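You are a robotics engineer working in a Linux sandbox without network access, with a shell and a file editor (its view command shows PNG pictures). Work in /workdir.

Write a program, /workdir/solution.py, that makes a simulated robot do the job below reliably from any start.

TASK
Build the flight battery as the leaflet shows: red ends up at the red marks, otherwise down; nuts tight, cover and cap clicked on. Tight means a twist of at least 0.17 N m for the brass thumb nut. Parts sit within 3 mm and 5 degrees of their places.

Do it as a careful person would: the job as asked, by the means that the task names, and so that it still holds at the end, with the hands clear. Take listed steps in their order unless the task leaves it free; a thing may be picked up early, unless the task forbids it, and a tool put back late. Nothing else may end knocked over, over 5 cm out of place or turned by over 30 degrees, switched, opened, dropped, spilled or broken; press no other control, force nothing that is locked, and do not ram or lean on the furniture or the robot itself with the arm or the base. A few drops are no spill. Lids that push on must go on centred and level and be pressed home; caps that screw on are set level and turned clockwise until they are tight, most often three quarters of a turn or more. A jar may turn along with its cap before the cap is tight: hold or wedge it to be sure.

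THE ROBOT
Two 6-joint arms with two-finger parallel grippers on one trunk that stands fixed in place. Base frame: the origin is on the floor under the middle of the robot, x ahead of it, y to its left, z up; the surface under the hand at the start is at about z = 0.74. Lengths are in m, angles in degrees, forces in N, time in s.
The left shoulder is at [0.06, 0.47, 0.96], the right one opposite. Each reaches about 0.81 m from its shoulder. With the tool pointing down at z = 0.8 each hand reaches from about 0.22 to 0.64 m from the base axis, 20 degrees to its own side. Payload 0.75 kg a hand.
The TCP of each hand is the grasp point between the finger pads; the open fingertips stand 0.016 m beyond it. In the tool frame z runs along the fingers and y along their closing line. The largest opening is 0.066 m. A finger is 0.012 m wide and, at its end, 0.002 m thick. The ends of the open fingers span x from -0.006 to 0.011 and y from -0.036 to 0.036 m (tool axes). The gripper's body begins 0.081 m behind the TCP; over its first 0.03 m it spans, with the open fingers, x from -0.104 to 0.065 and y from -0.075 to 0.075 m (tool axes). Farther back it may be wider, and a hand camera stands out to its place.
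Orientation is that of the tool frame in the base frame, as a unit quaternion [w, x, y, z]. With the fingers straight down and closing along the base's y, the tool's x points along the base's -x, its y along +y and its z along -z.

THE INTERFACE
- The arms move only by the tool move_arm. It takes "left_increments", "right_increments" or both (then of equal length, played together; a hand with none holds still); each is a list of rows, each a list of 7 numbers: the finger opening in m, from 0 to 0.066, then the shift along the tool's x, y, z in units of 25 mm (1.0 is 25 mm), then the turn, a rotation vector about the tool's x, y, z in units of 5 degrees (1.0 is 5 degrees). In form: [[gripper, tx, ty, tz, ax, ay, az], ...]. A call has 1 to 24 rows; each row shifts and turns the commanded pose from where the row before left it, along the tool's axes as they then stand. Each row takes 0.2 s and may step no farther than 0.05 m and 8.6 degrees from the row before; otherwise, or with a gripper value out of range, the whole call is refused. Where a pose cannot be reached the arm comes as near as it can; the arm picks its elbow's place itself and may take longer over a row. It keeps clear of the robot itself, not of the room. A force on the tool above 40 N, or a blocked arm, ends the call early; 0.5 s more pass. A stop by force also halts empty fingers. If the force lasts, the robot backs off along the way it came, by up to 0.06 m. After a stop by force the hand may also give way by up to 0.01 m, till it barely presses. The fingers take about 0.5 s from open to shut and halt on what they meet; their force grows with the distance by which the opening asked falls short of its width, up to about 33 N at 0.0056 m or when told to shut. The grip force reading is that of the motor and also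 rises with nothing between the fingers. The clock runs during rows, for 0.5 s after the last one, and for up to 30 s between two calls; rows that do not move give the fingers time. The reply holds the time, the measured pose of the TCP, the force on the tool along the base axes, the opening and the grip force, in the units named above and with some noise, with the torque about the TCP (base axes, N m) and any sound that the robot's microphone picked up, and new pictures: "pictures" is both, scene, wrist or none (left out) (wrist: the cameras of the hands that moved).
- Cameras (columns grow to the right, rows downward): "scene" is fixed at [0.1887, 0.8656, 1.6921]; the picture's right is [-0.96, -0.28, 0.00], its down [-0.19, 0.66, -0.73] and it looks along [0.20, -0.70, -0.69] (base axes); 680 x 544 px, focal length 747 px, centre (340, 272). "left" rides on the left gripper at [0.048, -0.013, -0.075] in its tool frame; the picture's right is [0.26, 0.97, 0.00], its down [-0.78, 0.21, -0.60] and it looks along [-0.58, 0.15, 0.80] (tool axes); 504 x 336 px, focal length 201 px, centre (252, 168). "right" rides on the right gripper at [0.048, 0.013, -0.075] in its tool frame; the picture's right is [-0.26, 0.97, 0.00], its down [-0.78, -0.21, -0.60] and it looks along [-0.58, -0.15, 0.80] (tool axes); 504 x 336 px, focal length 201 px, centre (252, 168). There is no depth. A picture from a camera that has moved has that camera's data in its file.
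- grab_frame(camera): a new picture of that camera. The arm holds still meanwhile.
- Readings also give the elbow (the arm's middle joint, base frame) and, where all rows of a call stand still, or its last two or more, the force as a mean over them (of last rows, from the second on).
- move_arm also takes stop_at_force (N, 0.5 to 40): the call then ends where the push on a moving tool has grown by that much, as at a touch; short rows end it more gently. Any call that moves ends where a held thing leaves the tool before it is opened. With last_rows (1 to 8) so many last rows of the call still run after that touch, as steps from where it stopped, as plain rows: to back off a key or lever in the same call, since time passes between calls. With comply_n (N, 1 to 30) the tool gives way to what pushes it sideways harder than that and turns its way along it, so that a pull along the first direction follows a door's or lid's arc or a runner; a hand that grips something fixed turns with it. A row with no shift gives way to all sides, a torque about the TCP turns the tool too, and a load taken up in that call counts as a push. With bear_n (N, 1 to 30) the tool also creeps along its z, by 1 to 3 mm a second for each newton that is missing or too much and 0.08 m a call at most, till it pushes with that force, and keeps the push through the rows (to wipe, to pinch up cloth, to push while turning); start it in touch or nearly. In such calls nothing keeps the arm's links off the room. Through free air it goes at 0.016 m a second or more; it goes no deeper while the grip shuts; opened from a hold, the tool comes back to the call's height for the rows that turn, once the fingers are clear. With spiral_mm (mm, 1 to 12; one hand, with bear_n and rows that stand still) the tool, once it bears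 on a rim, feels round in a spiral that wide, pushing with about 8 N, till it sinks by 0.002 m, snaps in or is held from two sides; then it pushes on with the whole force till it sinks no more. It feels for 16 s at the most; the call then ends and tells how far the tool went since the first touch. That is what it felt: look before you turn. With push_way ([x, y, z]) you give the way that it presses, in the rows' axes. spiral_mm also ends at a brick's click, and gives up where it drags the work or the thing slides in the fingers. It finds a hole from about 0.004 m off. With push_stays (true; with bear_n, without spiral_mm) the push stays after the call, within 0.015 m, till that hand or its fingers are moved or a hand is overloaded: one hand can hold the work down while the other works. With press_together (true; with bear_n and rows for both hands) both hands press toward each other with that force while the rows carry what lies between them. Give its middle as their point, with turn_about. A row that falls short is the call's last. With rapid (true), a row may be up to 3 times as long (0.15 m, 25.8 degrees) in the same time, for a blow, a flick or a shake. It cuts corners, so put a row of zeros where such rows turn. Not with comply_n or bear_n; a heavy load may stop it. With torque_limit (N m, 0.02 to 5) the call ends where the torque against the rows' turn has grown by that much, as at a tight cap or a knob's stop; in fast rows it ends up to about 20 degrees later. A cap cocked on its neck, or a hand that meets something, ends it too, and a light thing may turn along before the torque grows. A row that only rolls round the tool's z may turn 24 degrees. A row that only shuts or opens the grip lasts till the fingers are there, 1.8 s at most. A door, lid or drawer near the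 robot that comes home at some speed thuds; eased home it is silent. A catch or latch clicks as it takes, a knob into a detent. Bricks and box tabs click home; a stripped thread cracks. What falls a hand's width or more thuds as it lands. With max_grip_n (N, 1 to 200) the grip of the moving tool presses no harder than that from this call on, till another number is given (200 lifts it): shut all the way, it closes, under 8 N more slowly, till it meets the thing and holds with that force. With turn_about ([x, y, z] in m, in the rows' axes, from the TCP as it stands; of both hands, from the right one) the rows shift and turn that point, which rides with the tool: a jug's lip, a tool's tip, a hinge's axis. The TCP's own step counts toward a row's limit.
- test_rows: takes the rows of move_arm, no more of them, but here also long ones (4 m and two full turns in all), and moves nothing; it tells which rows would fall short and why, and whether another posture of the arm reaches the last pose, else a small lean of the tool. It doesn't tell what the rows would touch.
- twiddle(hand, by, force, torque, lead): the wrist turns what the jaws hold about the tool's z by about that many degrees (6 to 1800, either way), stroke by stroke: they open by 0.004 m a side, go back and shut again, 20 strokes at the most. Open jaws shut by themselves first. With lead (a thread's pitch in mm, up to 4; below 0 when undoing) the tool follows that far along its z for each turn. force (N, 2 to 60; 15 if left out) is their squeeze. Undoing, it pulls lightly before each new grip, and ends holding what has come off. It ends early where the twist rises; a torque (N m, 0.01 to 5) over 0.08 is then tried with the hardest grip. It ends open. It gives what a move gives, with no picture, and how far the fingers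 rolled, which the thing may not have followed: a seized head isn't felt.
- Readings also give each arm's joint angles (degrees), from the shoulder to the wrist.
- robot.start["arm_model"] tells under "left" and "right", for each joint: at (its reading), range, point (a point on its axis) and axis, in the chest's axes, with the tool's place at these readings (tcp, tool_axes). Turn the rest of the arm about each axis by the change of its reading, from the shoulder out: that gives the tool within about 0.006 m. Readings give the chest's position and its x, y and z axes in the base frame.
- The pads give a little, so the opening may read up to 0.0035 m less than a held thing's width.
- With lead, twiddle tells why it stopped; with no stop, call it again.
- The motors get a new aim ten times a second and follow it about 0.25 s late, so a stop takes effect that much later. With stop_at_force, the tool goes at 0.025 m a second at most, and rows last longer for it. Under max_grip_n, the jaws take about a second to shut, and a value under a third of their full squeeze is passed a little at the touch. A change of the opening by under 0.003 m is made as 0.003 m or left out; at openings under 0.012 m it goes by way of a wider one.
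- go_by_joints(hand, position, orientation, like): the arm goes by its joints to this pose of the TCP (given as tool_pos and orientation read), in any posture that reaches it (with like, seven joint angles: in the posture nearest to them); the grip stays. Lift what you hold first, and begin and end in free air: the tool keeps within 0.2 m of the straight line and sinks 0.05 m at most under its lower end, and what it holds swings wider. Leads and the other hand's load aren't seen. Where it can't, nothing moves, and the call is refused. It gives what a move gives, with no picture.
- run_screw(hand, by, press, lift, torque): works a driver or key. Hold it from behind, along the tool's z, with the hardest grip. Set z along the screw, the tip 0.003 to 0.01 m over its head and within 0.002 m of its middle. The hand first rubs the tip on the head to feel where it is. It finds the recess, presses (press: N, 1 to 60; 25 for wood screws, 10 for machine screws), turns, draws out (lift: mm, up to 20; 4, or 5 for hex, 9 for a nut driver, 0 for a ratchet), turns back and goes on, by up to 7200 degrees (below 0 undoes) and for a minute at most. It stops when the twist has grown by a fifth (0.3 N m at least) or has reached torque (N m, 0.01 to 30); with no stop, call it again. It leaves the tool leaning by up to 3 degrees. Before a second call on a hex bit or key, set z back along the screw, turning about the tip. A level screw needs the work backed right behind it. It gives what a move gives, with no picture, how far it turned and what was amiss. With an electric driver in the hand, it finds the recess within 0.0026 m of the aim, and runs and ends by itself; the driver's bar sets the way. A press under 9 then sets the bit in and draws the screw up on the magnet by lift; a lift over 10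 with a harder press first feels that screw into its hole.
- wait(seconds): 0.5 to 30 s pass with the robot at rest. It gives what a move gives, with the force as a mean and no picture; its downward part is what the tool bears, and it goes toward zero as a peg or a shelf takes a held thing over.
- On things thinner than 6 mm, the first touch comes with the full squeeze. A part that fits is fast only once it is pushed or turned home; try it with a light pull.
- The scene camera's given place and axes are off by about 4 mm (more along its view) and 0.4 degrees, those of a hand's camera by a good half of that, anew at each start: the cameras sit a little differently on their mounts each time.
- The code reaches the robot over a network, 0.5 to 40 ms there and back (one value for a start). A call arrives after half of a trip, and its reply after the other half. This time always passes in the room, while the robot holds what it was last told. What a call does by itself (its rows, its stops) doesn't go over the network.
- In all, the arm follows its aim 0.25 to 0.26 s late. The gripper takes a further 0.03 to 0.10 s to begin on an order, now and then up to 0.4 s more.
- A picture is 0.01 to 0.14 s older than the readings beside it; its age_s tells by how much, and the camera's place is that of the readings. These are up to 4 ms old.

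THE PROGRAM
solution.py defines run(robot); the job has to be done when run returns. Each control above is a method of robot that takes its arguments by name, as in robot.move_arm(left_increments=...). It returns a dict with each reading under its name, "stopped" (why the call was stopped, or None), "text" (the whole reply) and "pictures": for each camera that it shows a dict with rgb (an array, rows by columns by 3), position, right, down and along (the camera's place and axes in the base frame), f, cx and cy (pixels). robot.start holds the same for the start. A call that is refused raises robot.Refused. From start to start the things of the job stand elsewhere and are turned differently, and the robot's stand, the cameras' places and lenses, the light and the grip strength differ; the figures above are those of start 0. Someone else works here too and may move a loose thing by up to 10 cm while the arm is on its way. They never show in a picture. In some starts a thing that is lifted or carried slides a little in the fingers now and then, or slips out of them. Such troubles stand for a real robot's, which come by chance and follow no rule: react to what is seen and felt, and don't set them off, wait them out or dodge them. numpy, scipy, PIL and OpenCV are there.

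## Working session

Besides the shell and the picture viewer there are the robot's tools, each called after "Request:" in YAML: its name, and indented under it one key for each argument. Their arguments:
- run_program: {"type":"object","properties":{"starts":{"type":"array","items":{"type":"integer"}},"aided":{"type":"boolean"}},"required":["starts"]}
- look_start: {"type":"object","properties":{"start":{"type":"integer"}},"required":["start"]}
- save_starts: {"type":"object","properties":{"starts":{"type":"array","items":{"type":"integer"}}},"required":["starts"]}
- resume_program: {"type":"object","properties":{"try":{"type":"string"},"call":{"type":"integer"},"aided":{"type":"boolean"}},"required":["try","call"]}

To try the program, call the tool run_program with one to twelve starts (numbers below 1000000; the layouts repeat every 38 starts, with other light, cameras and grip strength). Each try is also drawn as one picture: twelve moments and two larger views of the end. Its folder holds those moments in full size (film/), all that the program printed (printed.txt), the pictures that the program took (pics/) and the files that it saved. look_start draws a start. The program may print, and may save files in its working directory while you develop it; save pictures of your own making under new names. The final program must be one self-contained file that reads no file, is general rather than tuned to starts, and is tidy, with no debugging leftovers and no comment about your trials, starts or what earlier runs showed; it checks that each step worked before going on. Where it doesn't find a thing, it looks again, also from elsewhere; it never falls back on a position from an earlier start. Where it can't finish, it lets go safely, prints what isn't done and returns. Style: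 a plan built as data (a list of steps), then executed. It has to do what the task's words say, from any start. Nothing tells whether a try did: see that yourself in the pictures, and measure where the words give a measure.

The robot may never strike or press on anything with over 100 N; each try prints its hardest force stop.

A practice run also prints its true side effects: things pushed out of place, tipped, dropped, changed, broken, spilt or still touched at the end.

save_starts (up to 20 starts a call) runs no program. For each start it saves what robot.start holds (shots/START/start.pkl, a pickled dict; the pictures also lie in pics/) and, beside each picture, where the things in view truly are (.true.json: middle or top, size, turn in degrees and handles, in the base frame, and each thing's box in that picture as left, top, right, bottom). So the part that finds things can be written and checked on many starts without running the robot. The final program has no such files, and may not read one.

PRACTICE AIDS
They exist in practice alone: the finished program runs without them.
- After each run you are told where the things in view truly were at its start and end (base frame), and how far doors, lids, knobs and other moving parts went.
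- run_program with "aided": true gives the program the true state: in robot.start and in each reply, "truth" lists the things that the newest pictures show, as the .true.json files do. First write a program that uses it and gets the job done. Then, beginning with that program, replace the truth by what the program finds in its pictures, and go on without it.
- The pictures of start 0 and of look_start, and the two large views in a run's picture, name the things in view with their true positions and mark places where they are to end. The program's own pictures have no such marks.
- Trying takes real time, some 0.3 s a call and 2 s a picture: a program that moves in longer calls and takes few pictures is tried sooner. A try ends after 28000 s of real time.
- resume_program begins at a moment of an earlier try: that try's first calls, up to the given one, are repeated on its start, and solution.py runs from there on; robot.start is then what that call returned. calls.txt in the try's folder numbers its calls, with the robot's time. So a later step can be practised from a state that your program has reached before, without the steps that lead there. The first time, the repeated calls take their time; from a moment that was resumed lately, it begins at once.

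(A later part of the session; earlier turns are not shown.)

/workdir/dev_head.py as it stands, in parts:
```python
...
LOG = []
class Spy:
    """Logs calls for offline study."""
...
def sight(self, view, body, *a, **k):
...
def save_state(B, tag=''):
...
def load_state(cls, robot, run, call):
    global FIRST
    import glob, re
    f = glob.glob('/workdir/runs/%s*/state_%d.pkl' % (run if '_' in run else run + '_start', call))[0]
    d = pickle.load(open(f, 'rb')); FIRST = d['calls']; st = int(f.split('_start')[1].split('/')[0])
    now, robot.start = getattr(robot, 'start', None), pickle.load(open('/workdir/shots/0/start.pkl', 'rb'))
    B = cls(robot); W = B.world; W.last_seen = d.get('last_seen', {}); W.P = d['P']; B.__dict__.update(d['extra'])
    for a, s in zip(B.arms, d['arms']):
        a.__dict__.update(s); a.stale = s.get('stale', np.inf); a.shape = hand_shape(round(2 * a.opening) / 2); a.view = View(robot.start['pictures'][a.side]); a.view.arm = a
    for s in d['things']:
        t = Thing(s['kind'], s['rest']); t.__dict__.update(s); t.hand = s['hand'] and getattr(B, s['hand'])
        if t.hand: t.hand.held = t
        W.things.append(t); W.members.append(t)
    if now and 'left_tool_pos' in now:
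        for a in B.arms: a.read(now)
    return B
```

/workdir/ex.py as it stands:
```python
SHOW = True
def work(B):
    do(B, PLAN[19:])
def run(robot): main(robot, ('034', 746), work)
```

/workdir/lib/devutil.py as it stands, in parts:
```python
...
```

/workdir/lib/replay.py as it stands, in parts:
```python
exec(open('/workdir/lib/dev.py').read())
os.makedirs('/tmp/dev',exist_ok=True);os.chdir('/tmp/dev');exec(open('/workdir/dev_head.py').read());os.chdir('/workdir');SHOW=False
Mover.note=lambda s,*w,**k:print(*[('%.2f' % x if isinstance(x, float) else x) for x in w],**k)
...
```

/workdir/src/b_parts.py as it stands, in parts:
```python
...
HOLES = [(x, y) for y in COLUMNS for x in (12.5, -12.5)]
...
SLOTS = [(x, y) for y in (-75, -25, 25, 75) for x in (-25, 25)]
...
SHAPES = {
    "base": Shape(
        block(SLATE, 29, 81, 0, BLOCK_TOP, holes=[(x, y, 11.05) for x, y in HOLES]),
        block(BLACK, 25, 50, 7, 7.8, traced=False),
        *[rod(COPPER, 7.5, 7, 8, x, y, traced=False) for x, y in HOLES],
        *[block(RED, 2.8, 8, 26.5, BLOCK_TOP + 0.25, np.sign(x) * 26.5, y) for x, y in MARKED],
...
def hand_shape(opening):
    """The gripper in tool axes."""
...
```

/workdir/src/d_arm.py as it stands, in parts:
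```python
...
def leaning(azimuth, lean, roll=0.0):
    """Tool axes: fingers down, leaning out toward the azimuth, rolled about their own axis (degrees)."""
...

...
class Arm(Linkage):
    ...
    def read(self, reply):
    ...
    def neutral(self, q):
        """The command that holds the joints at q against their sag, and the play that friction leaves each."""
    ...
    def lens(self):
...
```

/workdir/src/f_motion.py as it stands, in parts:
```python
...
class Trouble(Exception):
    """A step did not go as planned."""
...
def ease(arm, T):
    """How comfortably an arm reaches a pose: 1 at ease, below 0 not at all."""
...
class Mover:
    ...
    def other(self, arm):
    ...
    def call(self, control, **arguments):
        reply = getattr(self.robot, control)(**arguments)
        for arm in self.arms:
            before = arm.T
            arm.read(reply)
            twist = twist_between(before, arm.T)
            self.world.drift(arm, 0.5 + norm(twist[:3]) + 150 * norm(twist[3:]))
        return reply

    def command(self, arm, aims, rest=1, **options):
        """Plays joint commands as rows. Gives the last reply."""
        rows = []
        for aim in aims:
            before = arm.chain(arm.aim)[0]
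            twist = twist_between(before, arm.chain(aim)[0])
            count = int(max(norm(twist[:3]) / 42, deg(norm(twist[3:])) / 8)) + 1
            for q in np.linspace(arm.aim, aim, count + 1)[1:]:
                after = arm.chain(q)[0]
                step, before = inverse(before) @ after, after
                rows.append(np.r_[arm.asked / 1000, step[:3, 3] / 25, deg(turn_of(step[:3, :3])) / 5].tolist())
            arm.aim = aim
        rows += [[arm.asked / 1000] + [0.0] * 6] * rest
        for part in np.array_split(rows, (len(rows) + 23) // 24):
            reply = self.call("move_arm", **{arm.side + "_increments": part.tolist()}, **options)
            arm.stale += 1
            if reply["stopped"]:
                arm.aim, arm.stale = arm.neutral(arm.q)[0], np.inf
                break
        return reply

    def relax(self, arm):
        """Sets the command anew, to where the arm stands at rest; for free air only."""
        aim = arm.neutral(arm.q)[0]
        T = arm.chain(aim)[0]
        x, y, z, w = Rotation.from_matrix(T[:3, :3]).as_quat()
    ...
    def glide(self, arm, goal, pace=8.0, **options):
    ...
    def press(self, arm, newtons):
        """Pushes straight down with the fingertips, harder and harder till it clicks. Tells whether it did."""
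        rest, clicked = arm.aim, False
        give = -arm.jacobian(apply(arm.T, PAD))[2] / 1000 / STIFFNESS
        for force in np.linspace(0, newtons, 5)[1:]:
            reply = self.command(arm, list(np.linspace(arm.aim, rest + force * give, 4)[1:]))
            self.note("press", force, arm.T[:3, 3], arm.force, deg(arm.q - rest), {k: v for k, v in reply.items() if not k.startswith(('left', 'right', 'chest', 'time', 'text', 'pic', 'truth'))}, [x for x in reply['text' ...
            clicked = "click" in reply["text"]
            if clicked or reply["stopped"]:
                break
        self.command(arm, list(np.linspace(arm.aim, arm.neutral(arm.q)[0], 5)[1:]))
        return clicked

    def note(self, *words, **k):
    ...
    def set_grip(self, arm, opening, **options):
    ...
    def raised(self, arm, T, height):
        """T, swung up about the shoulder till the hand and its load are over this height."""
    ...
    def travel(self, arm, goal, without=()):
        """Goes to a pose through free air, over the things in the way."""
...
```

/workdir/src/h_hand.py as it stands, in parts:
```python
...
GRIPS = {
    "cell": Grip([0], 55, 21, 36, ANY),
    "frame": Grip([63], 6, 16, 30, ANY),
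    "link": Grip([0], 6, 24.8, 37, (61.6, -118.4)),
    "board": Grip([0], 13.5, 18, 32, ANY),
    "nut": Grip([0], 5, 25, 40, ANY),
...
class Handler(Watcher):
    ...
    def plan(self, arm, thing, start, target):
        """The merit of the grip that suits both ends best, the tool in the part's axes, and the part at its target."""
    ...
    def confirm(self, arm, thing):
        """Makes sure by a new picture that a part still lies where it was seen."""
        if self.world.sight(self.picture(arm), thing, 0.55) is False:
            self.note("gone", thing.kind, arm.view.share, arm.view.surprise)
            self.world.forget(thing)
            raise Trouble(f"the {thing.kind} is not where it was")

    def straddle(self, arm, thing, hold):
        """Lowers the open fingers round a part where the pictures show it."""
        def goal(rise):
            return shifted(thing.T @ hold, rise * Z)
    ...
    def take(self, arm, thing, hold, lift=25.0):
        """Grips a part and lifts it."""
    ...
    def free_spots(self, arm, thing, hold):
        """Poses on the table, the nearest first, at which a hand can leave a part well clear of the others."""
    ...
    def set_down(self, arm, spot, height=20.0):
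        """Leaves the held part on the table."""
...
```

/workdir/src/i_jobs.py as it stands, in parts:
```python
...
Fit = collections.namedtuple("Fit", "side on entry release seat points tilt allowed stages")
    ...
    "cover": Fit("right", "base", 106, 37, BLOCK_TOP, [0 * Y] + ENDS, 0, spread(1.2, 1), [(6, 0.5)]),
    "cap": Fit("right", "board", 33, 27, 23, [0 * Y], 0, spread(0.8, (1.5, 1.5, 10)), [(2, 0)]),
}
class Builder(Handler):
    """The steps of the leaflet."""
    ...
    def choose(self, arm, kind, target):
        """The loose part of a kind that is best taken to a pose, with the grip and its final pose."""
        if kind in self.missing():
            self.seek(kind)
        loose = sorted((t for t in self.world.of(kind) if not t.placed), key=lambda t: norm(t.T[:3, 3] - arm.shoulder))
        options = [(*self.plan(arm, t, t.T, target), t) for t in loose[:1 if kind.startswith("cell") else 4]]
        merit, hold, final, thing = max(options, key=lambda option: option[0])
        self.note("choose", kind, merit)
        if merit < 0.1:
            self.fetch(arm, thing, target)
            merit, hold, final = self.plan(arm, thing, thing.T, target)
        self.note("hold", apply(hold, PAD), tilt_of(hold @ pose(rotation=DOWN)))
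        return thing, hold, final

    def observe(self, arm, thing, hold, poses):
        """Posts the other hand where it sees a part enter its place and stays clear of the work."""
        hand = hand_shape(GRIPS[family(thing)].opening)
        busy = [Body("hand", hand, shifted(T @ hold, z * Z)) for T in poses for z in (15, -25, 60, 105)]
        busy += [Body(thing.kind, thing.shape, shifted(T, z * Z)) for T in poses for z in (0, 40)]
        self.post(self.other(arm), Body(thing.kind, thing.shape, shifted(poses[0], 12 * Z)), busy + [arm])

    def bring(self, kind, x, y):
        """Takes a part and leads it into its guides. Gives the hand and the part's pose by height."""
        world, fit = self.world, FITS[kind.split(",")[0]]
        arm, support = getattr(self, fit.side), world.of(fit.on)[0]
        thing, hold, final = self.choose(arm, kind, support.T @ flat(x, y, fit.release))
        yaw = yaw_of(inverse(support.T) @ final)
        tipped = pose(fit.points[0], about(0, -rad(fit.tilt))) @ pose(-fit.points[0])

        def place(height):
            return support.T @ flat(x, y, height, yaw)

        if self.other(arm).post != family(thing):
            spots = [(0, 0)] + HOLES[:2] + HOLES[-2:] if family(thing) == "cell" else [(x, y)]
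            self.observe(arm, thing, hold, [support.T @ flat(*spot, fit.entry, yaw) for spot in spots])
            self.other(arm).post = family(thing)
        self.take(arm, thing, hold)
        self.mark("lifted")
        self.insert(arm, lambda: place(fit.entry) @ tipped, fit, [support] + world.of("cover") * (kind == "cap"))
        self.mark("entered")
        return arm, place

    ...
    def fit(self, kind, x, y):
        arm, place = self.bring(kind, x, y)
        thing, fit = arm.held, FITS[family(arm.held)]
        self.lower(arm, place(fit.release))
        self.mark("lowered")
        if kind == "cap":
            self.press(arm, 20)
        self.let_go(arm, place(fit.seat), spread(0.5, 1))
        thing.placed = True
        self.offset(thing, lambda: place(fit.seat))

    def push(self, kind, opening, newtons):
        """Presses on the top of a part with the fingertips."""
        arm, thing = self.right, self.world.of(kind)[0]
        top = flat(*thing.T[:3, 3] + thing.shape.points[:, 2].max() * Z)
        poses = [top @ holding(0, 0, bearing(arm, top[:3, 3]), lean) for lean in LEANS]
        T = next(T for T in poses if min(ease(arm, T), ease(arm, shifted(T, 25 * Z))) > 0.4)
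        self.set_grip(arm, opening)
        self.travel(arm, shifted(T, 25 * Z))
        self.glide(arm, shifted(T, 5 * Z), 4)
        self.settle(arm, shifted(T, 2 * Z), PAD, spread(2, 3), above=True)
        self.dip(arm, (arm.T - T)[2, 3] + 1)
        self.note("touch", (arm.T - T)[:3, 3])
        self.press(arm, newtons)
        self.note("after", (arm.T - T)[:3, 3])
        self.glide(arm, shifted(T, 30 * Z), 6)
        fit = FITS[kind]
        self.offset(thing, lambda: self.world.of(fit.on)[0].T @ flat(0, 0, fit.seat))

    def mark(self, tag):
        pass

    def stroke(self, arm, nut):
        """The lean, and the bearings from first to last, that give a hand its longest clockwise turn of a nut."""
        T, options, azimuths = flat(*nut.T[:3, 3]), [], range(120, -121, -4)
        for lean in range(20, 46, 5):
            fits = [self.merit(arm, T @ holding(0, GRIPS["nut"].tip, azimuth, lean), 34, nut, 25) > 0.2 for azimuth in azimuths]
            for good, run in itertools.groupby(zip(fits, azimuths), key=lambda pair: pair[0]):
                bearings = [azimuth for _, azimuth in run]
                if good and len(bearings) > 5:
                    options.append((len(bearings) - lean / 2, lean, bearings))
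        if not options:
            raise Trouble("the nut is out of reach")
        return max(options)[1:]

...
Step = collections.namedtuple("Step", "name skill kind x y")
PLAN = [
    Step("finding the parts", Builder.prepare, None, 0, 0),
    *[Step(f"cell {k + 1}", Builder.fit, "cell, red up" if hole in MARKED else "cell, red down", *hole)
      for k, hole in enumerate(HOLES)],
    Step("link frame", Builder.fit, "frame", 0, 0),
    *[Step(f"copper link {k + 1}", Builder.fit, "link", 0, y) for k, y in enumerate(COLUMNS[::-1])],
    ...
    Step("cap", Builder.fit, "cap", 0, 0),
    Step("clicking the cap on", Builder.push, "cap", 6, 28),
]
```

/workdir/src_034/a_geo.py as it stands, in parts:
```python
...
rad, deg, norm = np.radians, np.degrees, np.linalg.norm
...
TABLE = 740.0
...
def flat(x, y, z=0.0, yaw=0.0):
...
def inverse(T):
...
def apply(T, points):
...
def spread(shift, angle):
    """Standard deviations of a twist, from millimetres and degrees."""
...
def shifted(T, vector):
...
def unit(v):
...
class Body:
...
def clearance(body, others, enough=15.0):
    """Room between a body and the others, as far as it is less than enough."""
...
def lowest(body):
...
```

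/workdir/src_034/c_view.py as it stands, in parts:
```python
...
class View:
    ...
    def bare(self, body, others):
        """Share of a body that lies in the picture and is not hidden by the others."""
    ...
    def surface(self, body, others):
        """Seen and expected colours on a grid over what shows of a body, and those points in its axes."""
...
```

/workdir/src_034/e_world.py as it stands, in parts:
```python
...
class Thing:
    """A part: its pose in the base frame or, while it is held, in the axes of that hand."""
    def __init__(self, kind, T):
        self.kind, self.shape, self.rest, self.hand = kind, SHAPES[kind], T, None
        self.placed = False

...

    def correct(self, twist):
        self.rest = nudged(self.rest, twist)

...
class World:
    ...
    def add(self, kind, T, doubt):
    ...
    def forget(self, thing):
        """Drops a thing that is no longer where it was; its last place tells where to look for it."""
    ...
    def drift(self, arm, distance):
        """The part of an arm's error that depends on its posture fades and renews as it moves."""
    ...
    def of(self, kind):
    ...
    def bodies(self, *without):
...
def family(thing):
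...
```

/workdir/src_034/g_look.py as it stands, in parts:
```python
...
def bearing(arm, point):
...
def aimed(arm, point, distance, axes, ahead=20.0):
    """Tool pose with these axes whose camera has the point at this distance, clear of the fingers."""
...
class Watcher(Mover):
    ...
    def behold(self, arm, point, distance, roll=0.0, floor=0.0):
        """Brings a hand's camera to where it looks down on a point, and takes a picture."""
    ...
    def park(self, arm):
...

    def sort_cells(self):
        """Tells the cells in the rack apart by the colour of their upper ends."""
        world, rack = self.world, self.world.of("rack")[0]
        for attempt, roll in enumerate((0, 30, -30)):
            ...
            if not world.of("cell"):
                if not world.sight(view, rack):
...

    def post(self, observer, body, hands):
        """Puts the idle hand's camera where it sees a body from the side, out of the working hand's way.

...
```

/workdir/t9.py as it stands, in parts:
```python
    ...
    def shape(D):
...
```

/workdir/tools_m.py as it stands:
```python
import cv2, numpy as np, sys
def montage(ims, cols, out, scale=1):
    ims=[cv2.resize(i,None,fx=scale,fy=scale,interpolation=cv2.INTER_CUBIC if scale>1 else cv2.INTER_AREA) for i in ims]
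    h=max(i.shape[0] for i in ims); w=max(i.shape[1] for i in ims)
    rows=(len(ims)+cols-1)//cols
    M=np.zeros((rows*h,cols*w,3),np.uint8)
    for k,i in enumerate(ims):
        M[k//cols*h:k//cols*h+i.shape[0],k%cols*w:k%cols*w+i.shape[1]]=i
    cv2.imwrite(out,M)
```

View /workdir/start0/pics/000_scene.png

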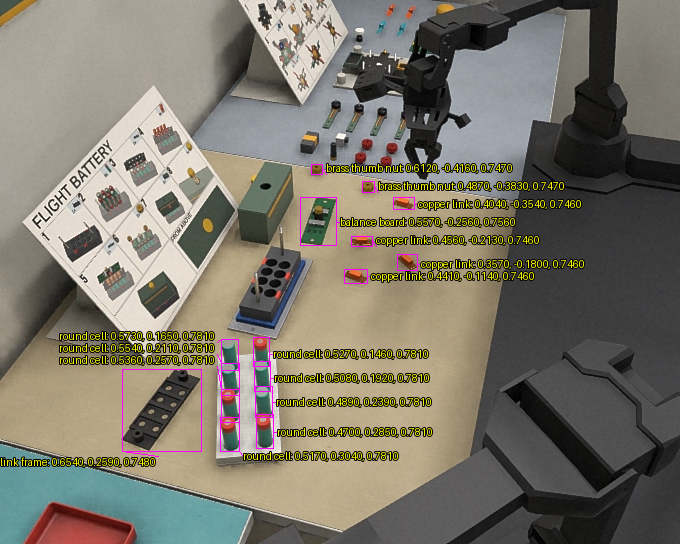

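```bash
cd /workdir && ls runs/037_start2 | head -80; tail -40 runs/037_start2/notes.txt | cut -c1-260; cat lib/dev.py; ls v
```

```text
calls.txt
film
film.png
fit_0754_r_base.jpg
fit_0754_r_board.jpg
fit_0754_r_nut.jpg
fit_0756_r_base.jpg
fit_0756_r_board.jpg
fit_0756_r_nut.jpg
fit_0787_r_cover.jpg
fit_0789_r_cover.jpg
fit_0792_r_cover.jpg
fit_0796_r_cover.jpg
fit_0806_r_cover.jpg
fit_0808_r_cover.jpg
fit_0812_r_cover.jpg
fit_0817_l_cover.jpg
fit_0817_r_cover.jpg
fit_0820_l_cover.jpg
fit_0820_r_cover.jpg
fit_0823_l_cover.jpg
fit_0823_r_cover.jpg
fit_0836_l_cover.jpg
fit_0836_r_cover.jpg
fit_0849_l_cover.jpg
fit_0849_r_base.jpg
fit_0849_r_cover.jpg
log.pkl
notes.txt
pics
printed.txt
solution.py
state_783.pkl
state_814.pkl
state_823.pkl
state_832.pkl
state_836.pkl
state_849.pkl
823 watch right base None None; 823 watch left base None None; 823 cover 1.00 [True, True] 0.65 0.95 [-0.13 -0.06  0.03] [ 0.03 -0.06  0.03]
823 depths -8.39 -8.42 -8.35
823 STATE entered
824 lower [ 1.84  1.71 52.86] [ 0.11 -0.13  0.16]
825 lower [ 3.65  1.61 49.35] [ 0.28 -0.69  0.16]
826 lower [ 3.47  0.89 46.03] [ 0.27 -0.89 -0.1 ]
827 lower [ 3.48  0.83 45.91] [ 0.55 -0.66 -0.33]
829 lower [ 0.85  1.63 29.34] [ 0.16 -0.35  0.29]
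830 lower [ 1.12  1.33 21.99] [ 0.08 -0.26  0.38]
831 lower [-0.72 -0.07 10.18] [-0.03  0.14  0.25]
832 lower [-0.17 -0.32 -0.3 ] [-0.03  0.29  0.05]
832 STATE lowered
836 seated cover [False, True] 0.56 0.67 [[ 0.39 -0.57  1.9 ]
 [ 0.04 -0.59  0.54]
 [ 0.74 -0.56  3.25]] [-1.24  0.21  0.31]
836 STATE cover
840 settle 0 -4.41 840 [ 0.02  0.23  0.    0.19 -0.42  0.34]
841 touch [-0.49 -0.09 -0.02]
842 press 7.00 [571.18 -30.17 881.33] [ 3.2  2.3 10.9] [-0.22 -0.03  0.98 -0.01 -0.46 -0.1 ] {'stopped': None} []
843 press 14.00 [570.49 -30.8  880.67] [ 8.3  6.5 16.8] [-0.25  0.16  0.56  0.11  0.27 -0.47] {'stopped': None, 'heard': 'snap'} ['heard: snap']
844 press 21.00 [569.45 -30.85 880.43] [ 2.4  1.6 21.1] [-0.12  0.16  0.52 -0.19  0.59 -0.07] {'stopped': None} []
845 press 28.00 [569.26 -30.79 880.57] [6.2 5.6 2.5] [-0.16  0.19  0.42  0.04  0.73 -0.34] {'stopped': 'stopped in row 4 (right hand): the force on the tool passed its limit at 40 N (the readings are from after the stop); the commanded pose is now the measured
846 after [-2.53 -0.77 -1.02]
849 seated cover [False, True] 0.52 0.81 [[-0.03 -0.11  0.86]
 [-0.22 -0.11  0.72]
 [ 0.17 -0.11  0.99]] [-0.13  0.76  0.18]
849 STATE clicking the cover on
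849 choose cap 0.43
849 hold [ 0.    0.   10.92] 40.00
849 post [556.81  55.1  964.81] [537.97 141.32 969.76] 0.69
849 TROUBLE cap no free way for the left hand
849 choose cap 0.43
849 hold [ 0.    0.   10.92] 40.00
849 post [556.81  55.1  964.81] [537.97 141.32 969.76] 0.69
849 TROUBLE cap no free way for the left hand
849 choose cap 0.43
849 hold [ 0.    0.   10.92] 40.00
849 post [556.81  55.1  964.81] [537.97 141.32 969.76] 0.69
849 TROUBLE cap no free way for the left hand
849 STATE end
import sys,glob,json,pickle,os
sys.path.insert(0,'/workdir');sys.path.insert(0,'/workdir/lib')
exec(''.join(open(f).read() for f in sorted(glob.glob('/workdir/src/[a-y]_*.py'))))
from devutil import loadpic,grid
from tools_m import montage
np.set_printoptions(precision=2,suppress=True,linewidth=160)
def overlay(view,edges,off=None,trust=None,box=None,s=4,gain=1.4,pad=12):
    if box is None:
        lo=np.maximum(edges.pixel.min(0)-pad,0).astype(int);hi=np.minimum(edges.pixel.max(0)+pad,view.size).astype(int)
    else: lo,hi=np.array(box[:2]),np.array(box[2:])
    if s<0: s=-s/max(hi-lo)
    im=np.clip(view.rgb[lo[1]:hi[1],lo[0]:hi[0],::-1],0,255)
    im=cv2.resize((255*(im/255)**(1/gain)).astype('u1'),None,fx=s,fy=s,interpolation=cv2.INTER_CUBIC)
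    for i in range(len(edges)):
        p=(edges.pixel[i]+0.5-lo)*s-0.5
        c=(0,255,0) if trust is None or (trust[i]>0.3 and abs(off[i])<0.7) else (0,0,255) if trust[i]>0.3 else (255,0,255)
        cv2.circle(im,tuple(np.round(p*16).astype(int)),14,c,-1,cv2.LINE_AA,4)
    return im
def world_twist(c):
    B=np.eye(6);B[:3,3:]=np.cross(np.eye(3),c);return B   # twist about c -> twist about origin
a.png
b.png
cal.pkl
m.png
o.npy
```

```bash
cd /workdir && python3 - <<'E'
import re
def sub(f,a,b,n=1):
    s=open(f).read(); assert a in s,(f,a); open(f,'w').write(s.replace(a,b,n))
sub('src/f_motion.py','''            clicked = "click" in reply["text"]
''','''            clicked = any(sound in reply.get("heard", "") for sound in ("snap", "click"))
''')
sub('src/f_motion.py','''        for force in np.linspace(0, newtons, 5)[1:]:''','''        for force in np.linspace(0, newtons, 6)[1:]:''')
s=open('src/g_look.py').read()
i=s.index('    def post(')
s=s[:i]+'''    def post(self, observer, body, support, hands):
        """Puts the idle hand's camera where it sees a body over its support, out of the working hand's way.

        The first of the hands is the working one as it holds that body; the others are further poses of it.
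        """
        if observer.asked < 66:
            self.set_grip(observer, 66)
        worker = self.other(observer)
        point = apply(body.T, body.shape.middle * (1, 1, 0))
        others = self.world.bodies(*self.arms, worker.held)
        across = unit(point - apply(hands[0].T, worker.lens[:3, 3]))
        options = [(-np.inf, observer.T)]
        for swing, lean, ahead, distance in itertools.product(range(-60, 61, 20), range(15, 66, 10), (27, -15, -45),
                                                              (160, 190, 220, 260, 310)):
            T = aimed(observer, point, distance, leaning(bearing(observer, point) + swing, lean), ahead)
            ray = unit(point - apply(T, observer.lens[:3, 3]))
            if ease(observer, T) > 0.3 and -0.75 < ray[2] < -0.2:
                options.append((distance / 60 + 3 * (ray @ across) ** 2 - ease(observer, T) - ahead / 100, T))
        view = copy.copy(observer.view)
        for least, (_, T) in itertools.product((0.6, 0.3), sorted(options, key=lambda option: option[0])):
            hand = Body("hand", observer.shape, T)
            view.T = T @ observer.lens
            if (lowest(hand) > TABLE + 35 and clearance(hand, hands + others, 22) >= 22 and norm(point - view.eye) < 315
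                    and view.bare(body, others + [hand, hands[0]]) > least and view.bare(support, [hand, hands[0], body]) > least - 0.15):
                self.note("post", T[:3, 3], view.eye, view.bare(body, others + [hand, hands[0]]), view.bare(support, [hand, hands[0], body]))
                with contextlib.suppress(Trouble):
                    return None if T is observer.T else self.travel(observer, T)
        self.park(observer)
'''
open('src/g_look.py','w').write(s)
sub('src/i_jobs.py','''    def observe(self, arm, thing, hold, poses):
        """Posts the other hand where it sees a part enter its place and stays clear of the work."""
        hand = hand_shape(GRIPS[family(thing)].opening)
        busy = [Body("hand", hand, shifted(T @ hold, z * Z)) for T in poses for z in (15, -25, 60, 105)]
        busy += [Body(thing.kind, thing.shape, shifted(T, z * Z)) for T in poses for z in (0, 40)]
        self.post(self.other(arm), Body(thing.kind, thing.shape, shifted(poses[0], 12 * Z)), busy + [arm])
''','''    def observe(self, arm, support, poses):
        """Posts the other hand where it sees the held part enter its place and stays clear of the work."""
        thing = arm.held
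        hand = hand_shape(GRIPS[family(thing)].opening)
        busy = [Body("hand", hand, shifted(T @ inverse(thing.rest), z * Z)) for T in poses for z in (15, -25, 60, 105)]
        busy += [Body(thing.kind, thing.shape, shifted(T, z * Z)) for T in poses for z in (0, 40)]
        self.post(self.other(arm), Body(thing.kind, thing.shape, shifted(poses[0], 12 * Z)), support, busy + [arm])
''')
sub('src/i_jobs.py','''        if self.other(arm).post != family(thing):
            spots = [(0, 0)] + HOLES[:2] + HOLES[-2:] if family(thing) == "cell" else [(x, y)]
            self.observe(arm, thing, hold, [support.T @ flat(*spot, fit.entry, yaw) for spot in spots])
            self.other(arm).post = family(thing)
        self.take(arm, thing, hold)
        self.mark("lifted")
''','''        self.take(arm, thing, hold)
        self.mark("lifted")
        spots = [(x, y)] + (HOLES[:2] + HOLES[-2:]) * (family(thing) == "cell")
        self.observe(arm, support, [support.T @ flat(*spot, fit.entry, yaw) for spot in spots])
''')
E
grep -n "post" src/*.py | cut -c1-150; ./build.sh ex.py
```

```text
src/d_arm.py:61:        self.error, self.held, self.post, self.gain = np.zeros(18), None, None, np.ones(3)
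src/e_world.py:67:        """The part of an arm's error that depends on its posture fades and renews as it moves."""
src/f_motion.py:173:        arm.post = None
src/g_look.py:125:    def post(self, observer, body, support, hands):
src/g_look.py:149:                self.note("post", T[:3, 3], view.eye, view.bare(body, others + [hand, hands[0]]), view.bare(support, [hand, hands[0]
src/i_jobs.py:49:        self.post(self.other(arm), Body(thing.kind, thing.shape, shifted(poses[0], 12 * Z)), support, busy + [arm])
```

```bash
cd /workdir && cat > lib/ed.py <<'E'
def sub(f,a,b,n=1):
    f='/workdir/src/'+f if not f.startswith('/') else f
    s=open(f).read(); assert a in s,(f,a); open(f,'w').write(s.replace(a,b,n))
def between(f,a,b,new):
    """Replace from the start of a up to (not including) b; b=None: to the end."""
    f='/workdir/src/'+f if not f.startswith('/') else f
    s=open(f).read(); i=s.index(a); j=len(s) if b is None else s.index(b,i+1)
    open(f,'w').write(s[:i]+new+s[j:])
E
python3 - <<'E'
exec(open('/workdir/lib/ed.py').read())
sub('g_look.py','''        options = [(-np.inf, observer.T)]
        for swing, lean, ahead, distance in itertools.product(range(-60, 61, 20), range(15, 66, 10), (27, -15, -45),
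                                                              (160, 190, 220, 260, 310)):
            T = aimed(observer, point, distance, leaning(bearing(observer, point) + swing, lean), ahead)
            ray = unit(point - apply(T, observer.lens[:3, 3]))
            if ease(observer, T) > 0.3 and -0.75 < ray[2] < -0.2:
                options.append((distance / 60 + 3 * (ray @ across) ** 2 - ease(observer, T) - ahead / 100, T))
''','''        stands = [(-ahead / 100, aimed(observer, point, distance, leaning(bearing(observer, point) + swing, lean), ahead))
                  for swing, lean, ahead, distance in itertools.product(
                      range(-60, 61, 20), range(15, 66, 10), (27, -15, -45), (160, 190, 220, 260, 310))]
        options = []
        for cost, T in stands + [(-1.5, observer.T)]:
            ray = point - apply(T, observer.lens[:3, 3])
            if ease(observer, T) > 0.25 and -0.78 < unit(ray)[2] < -0.2:
                options.append((cost + norm(ray) / 60 + 3 * (unit(ray) @ across) ** 2 - ease(observer, T), T))
''')
sub('g_look.py',''' and norm(point - view.eye) < 315
''','''
''')
sub('d_arm.py','self.error, self.held, self.post, self.gain = np.zeros(18), None, None, np.ones(3)','self.error, self.held, self.gain = np.zeros(18), None, np.ones(3)')
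sub('f_motion.py','''        arm.post = None
''','')
E
./build.sh ex.py
```

```text
(no output)
```

Request:
resume_program:
  try: "034_start2"
  call: 746

```text
start 2: the program ran to its end; ended at 1423 s after 152 calls; force stops 1, the hardest at 40 N; side effects: none; picture: runs/038_start2/film.png
truly, at the start (base frame, m): round cell middle [0.403, 0.189, 0.781], turned 65.0 degrees; round cell middle [0.449, 0.168, 0.781], turned 65.0 degrees; round cell middle [0.382, 0.144, 0.781], turned 65.0 degrees; round cell middle [0.428, 0.123, 0.781], turned 65.0 degrees; round cell middle [0.361, 0.098, 0.781], turned 65.0 degrees; round cell middle [0.407, 0.077, 0.781], turned 65.0 degrees; round cell middle [0.34, 0.053, 0.781], turned 65.0 degrees; round cell middle [0.386, 0.032, 0.781], turned 65.0 degrees; link frame middle [0.559, 0.229, 0.748], turned -72.0 degrees; copper link middle [0.407, -0.064, 0.746], turned -61.0 degrees; copper link middle [0.457, -0.132, 0.746], turned -71.0 degrees; copper link middle [0.431, -0.231, 0.746], turned -69.0 degrees; copper link middle [0.467, -0.279, 0.746], turned -74.0 degrees; balance board middle [0.559, -0.25, 0.756], turned -94.0 degrees; brass thumb nut middle [0.474, -0.384, 0.747], turned -99.0 degrees; brass thumb nut middle [0.541, -0.4, 0.747], turned -98.0 degrees
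truly, at the end (base frame, m): battery cover middle [0.575, -0.031, 0.822], turned -90.0 degrees; connector cap middle [0.574, -0.031, 0.87], turned -71.0 degrees; battery base middle [0.575, -0.031, 0.799], turned -90.0 degrees; battery leaflet middle [0.807, -0.017, 0.873], turned -90.0 degrees; cell holder middle [0.395, 0.111, 0.751], turned -115.0 degrees
152 6.331767691
```

```bash
cd /workdir && grep -n "" runs/038_start2/notes.txt | sed -n '25,200p' | cut -d: -f2- | cut -c1-230
```

```text
790 dipped [-1.5   0.24 -9.04]
791 settle 0 3.84 791 [ 0.96 -0.47  3.84 -0.12 -0.07 -0.26]
792 settle 1 1.76 792 [ 2.71 -0.32  1.76  0.2  -0.75 -0.22]
793 settle 2 0.15 793 [-1.94  0.28  0.15  0.3   0.3   0.36]
794 settle 3 1.17 794 [ 0.61  0.14  1.17  0.31 -0.43  0.24]
795 at grip True 0.78 [-0.59 -0.29 -1.18 -0.01  0.01 -0.01]
796 shut 59.20 [-0.79 -0.29 -1.09 -0.01  0.01 -0.  ]
799 cover 1.00 [True, None] 0.71 None [-0.18 10.46 -0.8 ] [-8.38 -0.03 -0.13]
801 lower [-1.53  0.09  3.95] [-0.08  0.06  0.51]
802 lower [1.59 1.15 1.53] [ 0.24 -0.32 -0.11]
803 lower [-0.05 -0.69 -0.09] [-0.07  0.01 -0.19]
805 hold [  0.   -20.    65.17] 50.00
808 seen 0.90 [ 609.31 -271.    739.96]
810 settle 0 -11.72 810 [ 1.13 -0.65  0.   -0.01 -0.61 -0.34]
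811 dipped [ -3.82   0.19 -10.02]
812 settle 0 -0.01 812 [ 0.7   0.42 -0.01  0.15 -0.04 -0.03]
813 at grip True 0.72 [-0.78 -0.82  0.18 -0.    0.   -0.  ]
814 shut 57.40 [-0.05 -0.89  0.37 -0.   -0.    0.  ]
815 STATE lifted
816 post [480.78   7.1  893.73] [398.73  33.09 913.84] 0.66 0.90
821 watch right base None None; 821 watch left base True 0.86; 821 cover 1.00 [True, True] 0.67 0.96 [-0.15 -0.07 -0.05] [-0.07  0.02 -0.16]
824 watch right base None None; 824 watch left base True 0.89; 824 cover 0.00 [True, True] 0.69 0.94 [-0.04 -0.1   0.01] [ 0.05 -0.03 -0.01]
824 settle 0 -12.25 824 [-2.06 -0.06  0.   -0.01  0.62 -0.06]
825 settle 1 -10.98 825 [ 0.47 -0.3   0.   -0.14 -0.19  0.15]
826 feel [ -5.16  -1.49 -12.29] [-0.53  1.81  0.08]
828 watch right base None None; 828 watch left base True 0.86; 828 cover 1.00 [True, True] 0.69 0.90 [ 0.    0.19 -0.02] [-0.15  0.05  0.01]
828 depths -12.39 -12.98 -11.80
828 STATE entered
829 lower [ 2.88  1.45 53.21] [ 0.32 -0.61  0.23]
830 lower [ 2.97  1.06 48.14] [ 0.26 -0.55 -0.02]
831 lower [ 3.53  0.85 45.41] [ 0.44 -0.65 -0.1 ]
832 lower [ 3.47  1.22 45.45] [ 0.61 -0.67 -0.01]
834 lower [ 1.68  0.66 29.57] [-0.29 -0.42 -0.19]
835 lower [ 1.51  0.54 20.63] [-0.05 -0.56  0.13]
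836 lower [ 1.64  1.45 15.24] [ 0.02 -0.48  0.2 ]
837 lower [ 1.54  1.36 11.45] [ 0.02 -0.47  0.24]
838 lower [1.75 1.54 6.09] [ 0.13 -0.56  0.35]
839 lower [1.46 1.07 1.46] [-0.05 -0.53  0.32]
840 lower [ 0.97  0.64 -0.07] [-0.06 -0.38  0.39]
840 STATE lowered
844 seated cover [True, True] 0.95 0.83 [[-0.23  0.17  1.27]
 [-0.59  0.16  1.23]
 [ 0.14  0.17  1.31]] [-0.04  1.02  0.33]
844 STATE cover
847 settle 0 -3.63 847 [-1.1  -1.02  0.    0.06 -0.12 -0.1 ]
848 touch [0.88 1.03 0.42]
849 press 5.60 [572.04 -28.33 881.15] [ 6.2  4.4 12.1] [-0.31  0.4  -0.44  0.04  0.35  0.02] {'stopped': None} []
850 press 11.20 [572.06 -28.81 880.1 ] [-5.7 -5.  14.1] [-0.27  0.8  -1.17 -0.25  1.13  0.15] {'stopped': None, 'heard': 'snap'} ['heard: snap']
851 after [2.31 0.39 5.16]
854 seated cover [True, True] 0.98 0.89 [[ 0.49 -0.12  0.4 ]
 [ 0.34 -0.13  0.32]
 [ 0.64 -0.12  0.49]] [-0.08  0.49  0.14]
854 STATE clicking the cover on
854 choose cap 0.43
854 hold [ 0.    0.   10.92] 40.00
857 seen 0.79 [ 744.08 -379.81  739.98]
859 settle 0 -8.13 859 [ 3.86  1.12  0.    0.19 -1.17  0.18]
860 settle 1 -5.80 860 [ 1.34  1.05  0.    0.01 -0.27  0.22]
861 dipped [-1.54  0.83 -8.08]
862 settle 0 0.67 862 [ 1.17 -0.25  0.67  0.16 -0.26 -0.24]
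863 at grip False 0.51 [-1.11  0.26 -0.65 -0.    0.    0.  ]
864 shut 23.80 [-0.58 -0.48 -1.11 -0.01  0.    0.01]
865 STATE lifted
865 post [556.82  55.04 957.86] [538.01 141.26 962.81] 0.71 0.75
870 watch right board True 0.70; 870 watch right cover True 0.75; 870 watch left board True 0.90; 870 watch left cover True 0.94; 870 cap 1.00 [True, True] 0.69 0.86 [-0.67 -0.2   0.86] [-0.09 -1.41  0.11]
873 watch right board True 0.71; 873 watch right cover True 0.80; 873 watch left board True 0.86; 873 watch left cover True 0.96; 873 cap 0.00 [True, True] 0.67 0.82 [-0.06 -0.01  0.02] [-0.   -0.27 -0.  ]
873 settle 0 -15.15 873 [-0.6  -1.36  0.   -0.48  0.57 -0.29]
874 settle 1 -8.79 874 [ 1.3   1.37  0.    0.13  0.02 -0.14]
875 settle 2 -10.15 875 [-0.59 -0.32  0.   -0.35  0.38 -0.19]
876 feel [ 0.5  -0.44 -3.07] [ 0.23 -0.2  -0.06]
876 depths -3.07
876 STATE entered
877 lower [ 0.38 -0.37  0.16] [ 0.17 -0.08 -0.31]
877 STATE lowered
878 press 4.00 [568.47 -31.71 886.2 ] [1.8 0.7 5.3] [-0.26  0.66  0.97 -0.17  0.2   0.14] {'stopped': None} []
879 press 8.00 [568.18 -31.95 885.77] [-3.5 -3.8  7. ] [-0.3   0.64  1.05  0.02  0.22  0.15] {'stopped': None} []
880 press 12.00 [567.24 -31.91 884.93] [ 8.8  7.2 11.2] [-0.36  0.71  0.92  0.73  0.61 -0.44] {'stopped': None, 'heard': 'snap'} ['heard: snap']
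885 seated cap [True, True] 0.87 0.80 [[-0.32 -0.22  0.95]] [-0.11 -0.26 -0.  ]
885 STATE cap
888 settle 0 -4.33 888 [-0.81  0.55  0.    0.04 -0.55 -0.03]
889 touch [ 0.95 -1.14  0.04]
890 press 5.60 [571.91 -31.22 895.7 ] [ 9.6  8.9 14.1] [ 0.08  0.05  0.45  0.16 -0.08 -0.2 ] {'stopped': None} []
891 press 11.20 [571.64 -31.45 895.68] [-5.8 -4.5 12.7] [ 0.06  0.05  0.42  0.23  0.08 -0.35] {'stopped': None} []
892 press 16.80 [571.58 -31.58 895.61] [ 5.1  5.8 19.8] [ 0.1   0.16  0.17  0.07  0.36 -0.09] {'stopped': None} []
893 press 22.40 [570.55 -31.68 895.76] [-6.8 -4.3 21.2] [ 0.12  0.2  -0.04  0.19  0.86 -0.19] {'stopped': None} []
894 press 28.00 [570.62 -31.66 896.24] [ 0.4  0.5 -0.9] [ 0.09  0.06  0.18  0.3   0.65 -0.27] {'stopped': 'stopped in row 4 (right hand): the force on the tool passed its limit at 40 N (the readings are from after the stop); the c
895 after [-0.27 -1.63  0.41]
898 seated cap [True, True] 0.85 0.86 [[-0.28 -0.35  1.29]] [ 0.36 -0.28  0.  ]
898 STATE clicking the cap on
898 STATE end
```

View /workdir/runs/038_start2/film.png

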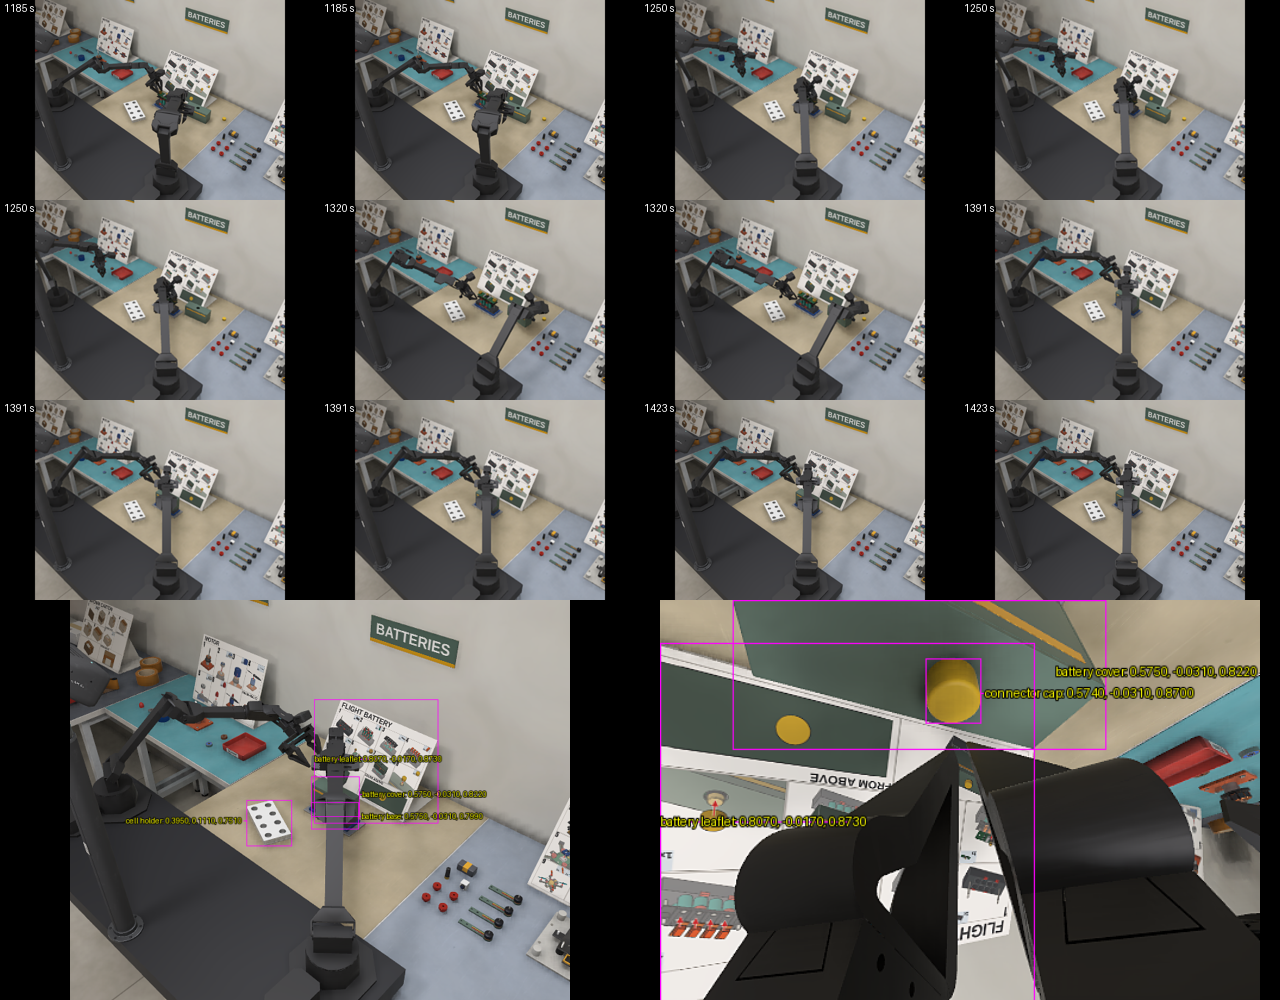

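```bash
cd /workdir && python3 - <<'E'
exec(open('/workdir/lib/ed.py').read())
# cell polarity
between('g_look.py','    def sort_cells(','    def post(','''    def end_up(self, view, cell):
        """The kind of a standing cell by the colour of its upper end, or None if the picture leaves that open."""
        seen, _, points = view.surface(cell, self.world.bodies(cell))
        band = seen[(points[:, 2] > 60) & (norm(points[:, :2], axis=1) > 6)]
        red, teal = np.sum(band[:, 0] > 1.5 * band[:, 1]), np.sum(band[:, 1] > 1.2 * band[:, 0])
        self.note("ends", len(band), red, teal)
        if len(band) > 15 and red > 0.45 * len(band):
            return "cell, red up"
        return "cell, red down" if len(band) > 15 and red < 0.12 * len(band) and teal > 0.25 * len(band) else None

    def sort_cells(self):
        """Tells the cells in the rack apart by the colour of their upper ends."""
        world, rack = self.world, self.world.of("rack")[0]
        for attempt, roll in enumerate((0, 30, -30, 60, -60)):
            view = self.behold(self.left, rack.T[:3, 3] + 40 * Z, 190 + 10 * attempt, roll, 860)
            if not world.of("cell"):
                if not world.sight(view, rack):
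                    continue
                rack.shape = SHAPES["rack"]
                for x, y in SLOTS:
                    world.add("cell", rack.T @ flat(x, y, 6), spread((1.5, 1.5, 0.5), (0.5, 0.5, 1)))
            for cell in [t for t in world.things if t.kind == "cell"]:
                cell.become(self.end_up(view, cell) or "cell")
                if not world.sight(view, cell, 0.5):
                    cell.become("cell")
                self.note(cell.kind, view.share)
            if len(world.of("cell, red")) == len(world.of("cell")):
                return
        raise Trouble("the cells' ends could not be told apart")

''')
sub('e_world.py','''    def correct(self, twist):
        self.rest''','''    def become(self, kind):
        self.kind, self.shape = kind, SHAPES[kind]

    def correct(self, twist):
        self.rest''')
sub('h_hand.py','''            raise Trouble(f"the {thing.kind} is not where it was")
''','''            raise Trouble(f"the {thing.kind} is not where it was")
        if family(thing) == "cell" and self.end_up(arm.view, thing) not in (thing.kind, None):
            thing.become(self.end_up(arm.view, thing))
            raise Trouble("the cell stands the other way up")
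''')
sub('f_motion.py','''            self.world.drift(arm, 0.5 + norm(twist[:3]) + 150 * norm(twist[3:]))
        return reply
''','''            self.world.drift(arm, 0.5 + norm(twist[:3]) + 150 * norm(twist[3:]))
        if reply.get("heard") or reply["stopped"]: self.note("HEARD", reply.get("heard"), reply["stopped"])
        return reply
''')
sub('f_motion.py','''                arm.aim, arm.stale = arm.neutral(arm.q)[0], np.inf
                break
        return reply
''','''                arm.aim, arm.stale = arm.neutral(arm.q)[0], np.inf
                break
        if arm.held and arm.opening < 6:
            thing = arm.held
            self.world.forget(thing)
            raise Trouble(f"the {thing.kind} slipped out of the fingers")
        return reply
''')
sub('i_jobs.py','''        options = [(*self.plan(arm, t, t.T, target), t) for t in loose[:1 if kind.startswith("cell") else 4]]
''','''        if not loose:
            raise Trouble(f"no {kind} is left")
        options = [(*self.plan(arm, t, t.T, target), t) for t in loose[:1 if kind.startswith("cell") else 4]]
''')
sub('i_jobs.py','''        if kind == "cap":
            self.press(arm, 20)
''','''        thing.clicked = kind == "cap" and self.press(arm, 20)
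''')
sub('e_world.py','self.placed = False','self.placed = self.clicked = False')
sub('i_jobs.py','''        top = flat(*thing.T[:3, 3] + thing.shape''','''        if thing.clicked:
            return
        top = flat(*thing.T[:3, 3] + thing.shape''')
sub('i_jobs.py','''        self.press(arm, newtons)
''','''        thing.clicked = self.press(arm, newtons)
''')
sub('i_jobs.py','''flat(0, 0, fit.seat))

    def mark''','''flat(0, 0, fit.seat))
        if not thing.clicked:
            raise Trouble(f"the {kind} does not click")

    def recover(self):
        """Frees the hands after a step has gone wrong: what they hold is left on the table."""
        for arm in self.arms:
            if arm.held:
                self.glide(arm, self.raised(arm, arm.T, 880), stop_at_force=35)
                for spot in itertools.islice(self.free_spots(arm, arm.held, inverse(arm.held.rest)), 1):
                    self.set_down(arm, spot)

    def withdraw(self, *_):
        for arm in self.arms:
            self.park(arm)

    def mark''')
sub('i_jobs.py','"cap": Fit("right", "board", 33, 27, 23,','"cap": Fit("right", "board", 33, 27, 24.3,')
sub('i_jobs.py','''"cap", 6, 28),
]
''','''"cap", 6, 26),
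    Step("clearing the hands", Builder.withdraw, None, 0, 0),
]


def execute(builder, plan):
    """Does the steps in their order, each with a few attempts. Gives those that are left undone."""
    for k, step in enumerate(plan):
        for _ in range(4):
            try:
                step.skill(builder, *step[2:])
                builder.mark(step.name)
                break
            except (Trouble, builder.robot.Refused) as trouble:
                print(f"{step.name}: {trouble}")
                builder.note("TROUBLE", step.name, trouble)
                with contextlib.suppress(Trouble, builder.robot.Refused):
                    builder.recover()
        else:
            return plan[k:]
    return []
''')
E
cat > jobs.py <<'E'

Builder.mark = save_state
def do(B, steps):
    left = execute(B, steps)
    if left: print('NOT DONE from', left[0].name)

def main(robot, resume, work):
    global BENCH
    robot = Spy(robot); start = robot.start
    BENCH = B = load_state(Builder, robot, *resume) if resume else Builder(robot)
    t = time.process_time()
    try: work(B)
    except Trouble as e: print('TROUBLE', e)
    finally: pickle.dump((start, LOG), open('log.pkl', 'wb')); save_state(B, 'end')
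    print(len(LOG), round(time.process_time() - t))
E
python3 - <<'E'
exec(open('/workdir/lib/ed.py').read())
sub('/workdir/dev_head.py',"""        t = Thing(s['kind'], s['rest']); t.__dict__""","""        t = Thing(s['kind'], s['rest']); t.__dict__""")
E
cat > full.py <<'E'
def run(robot): main(robot, None, lambda B: do(B, PLAN))
E
./build.sh full.py; du -sh runs; df -h . | tail -1
```

```text
1.2G	runs
/dev/vda        252G  2.7G   79G   4% /
```

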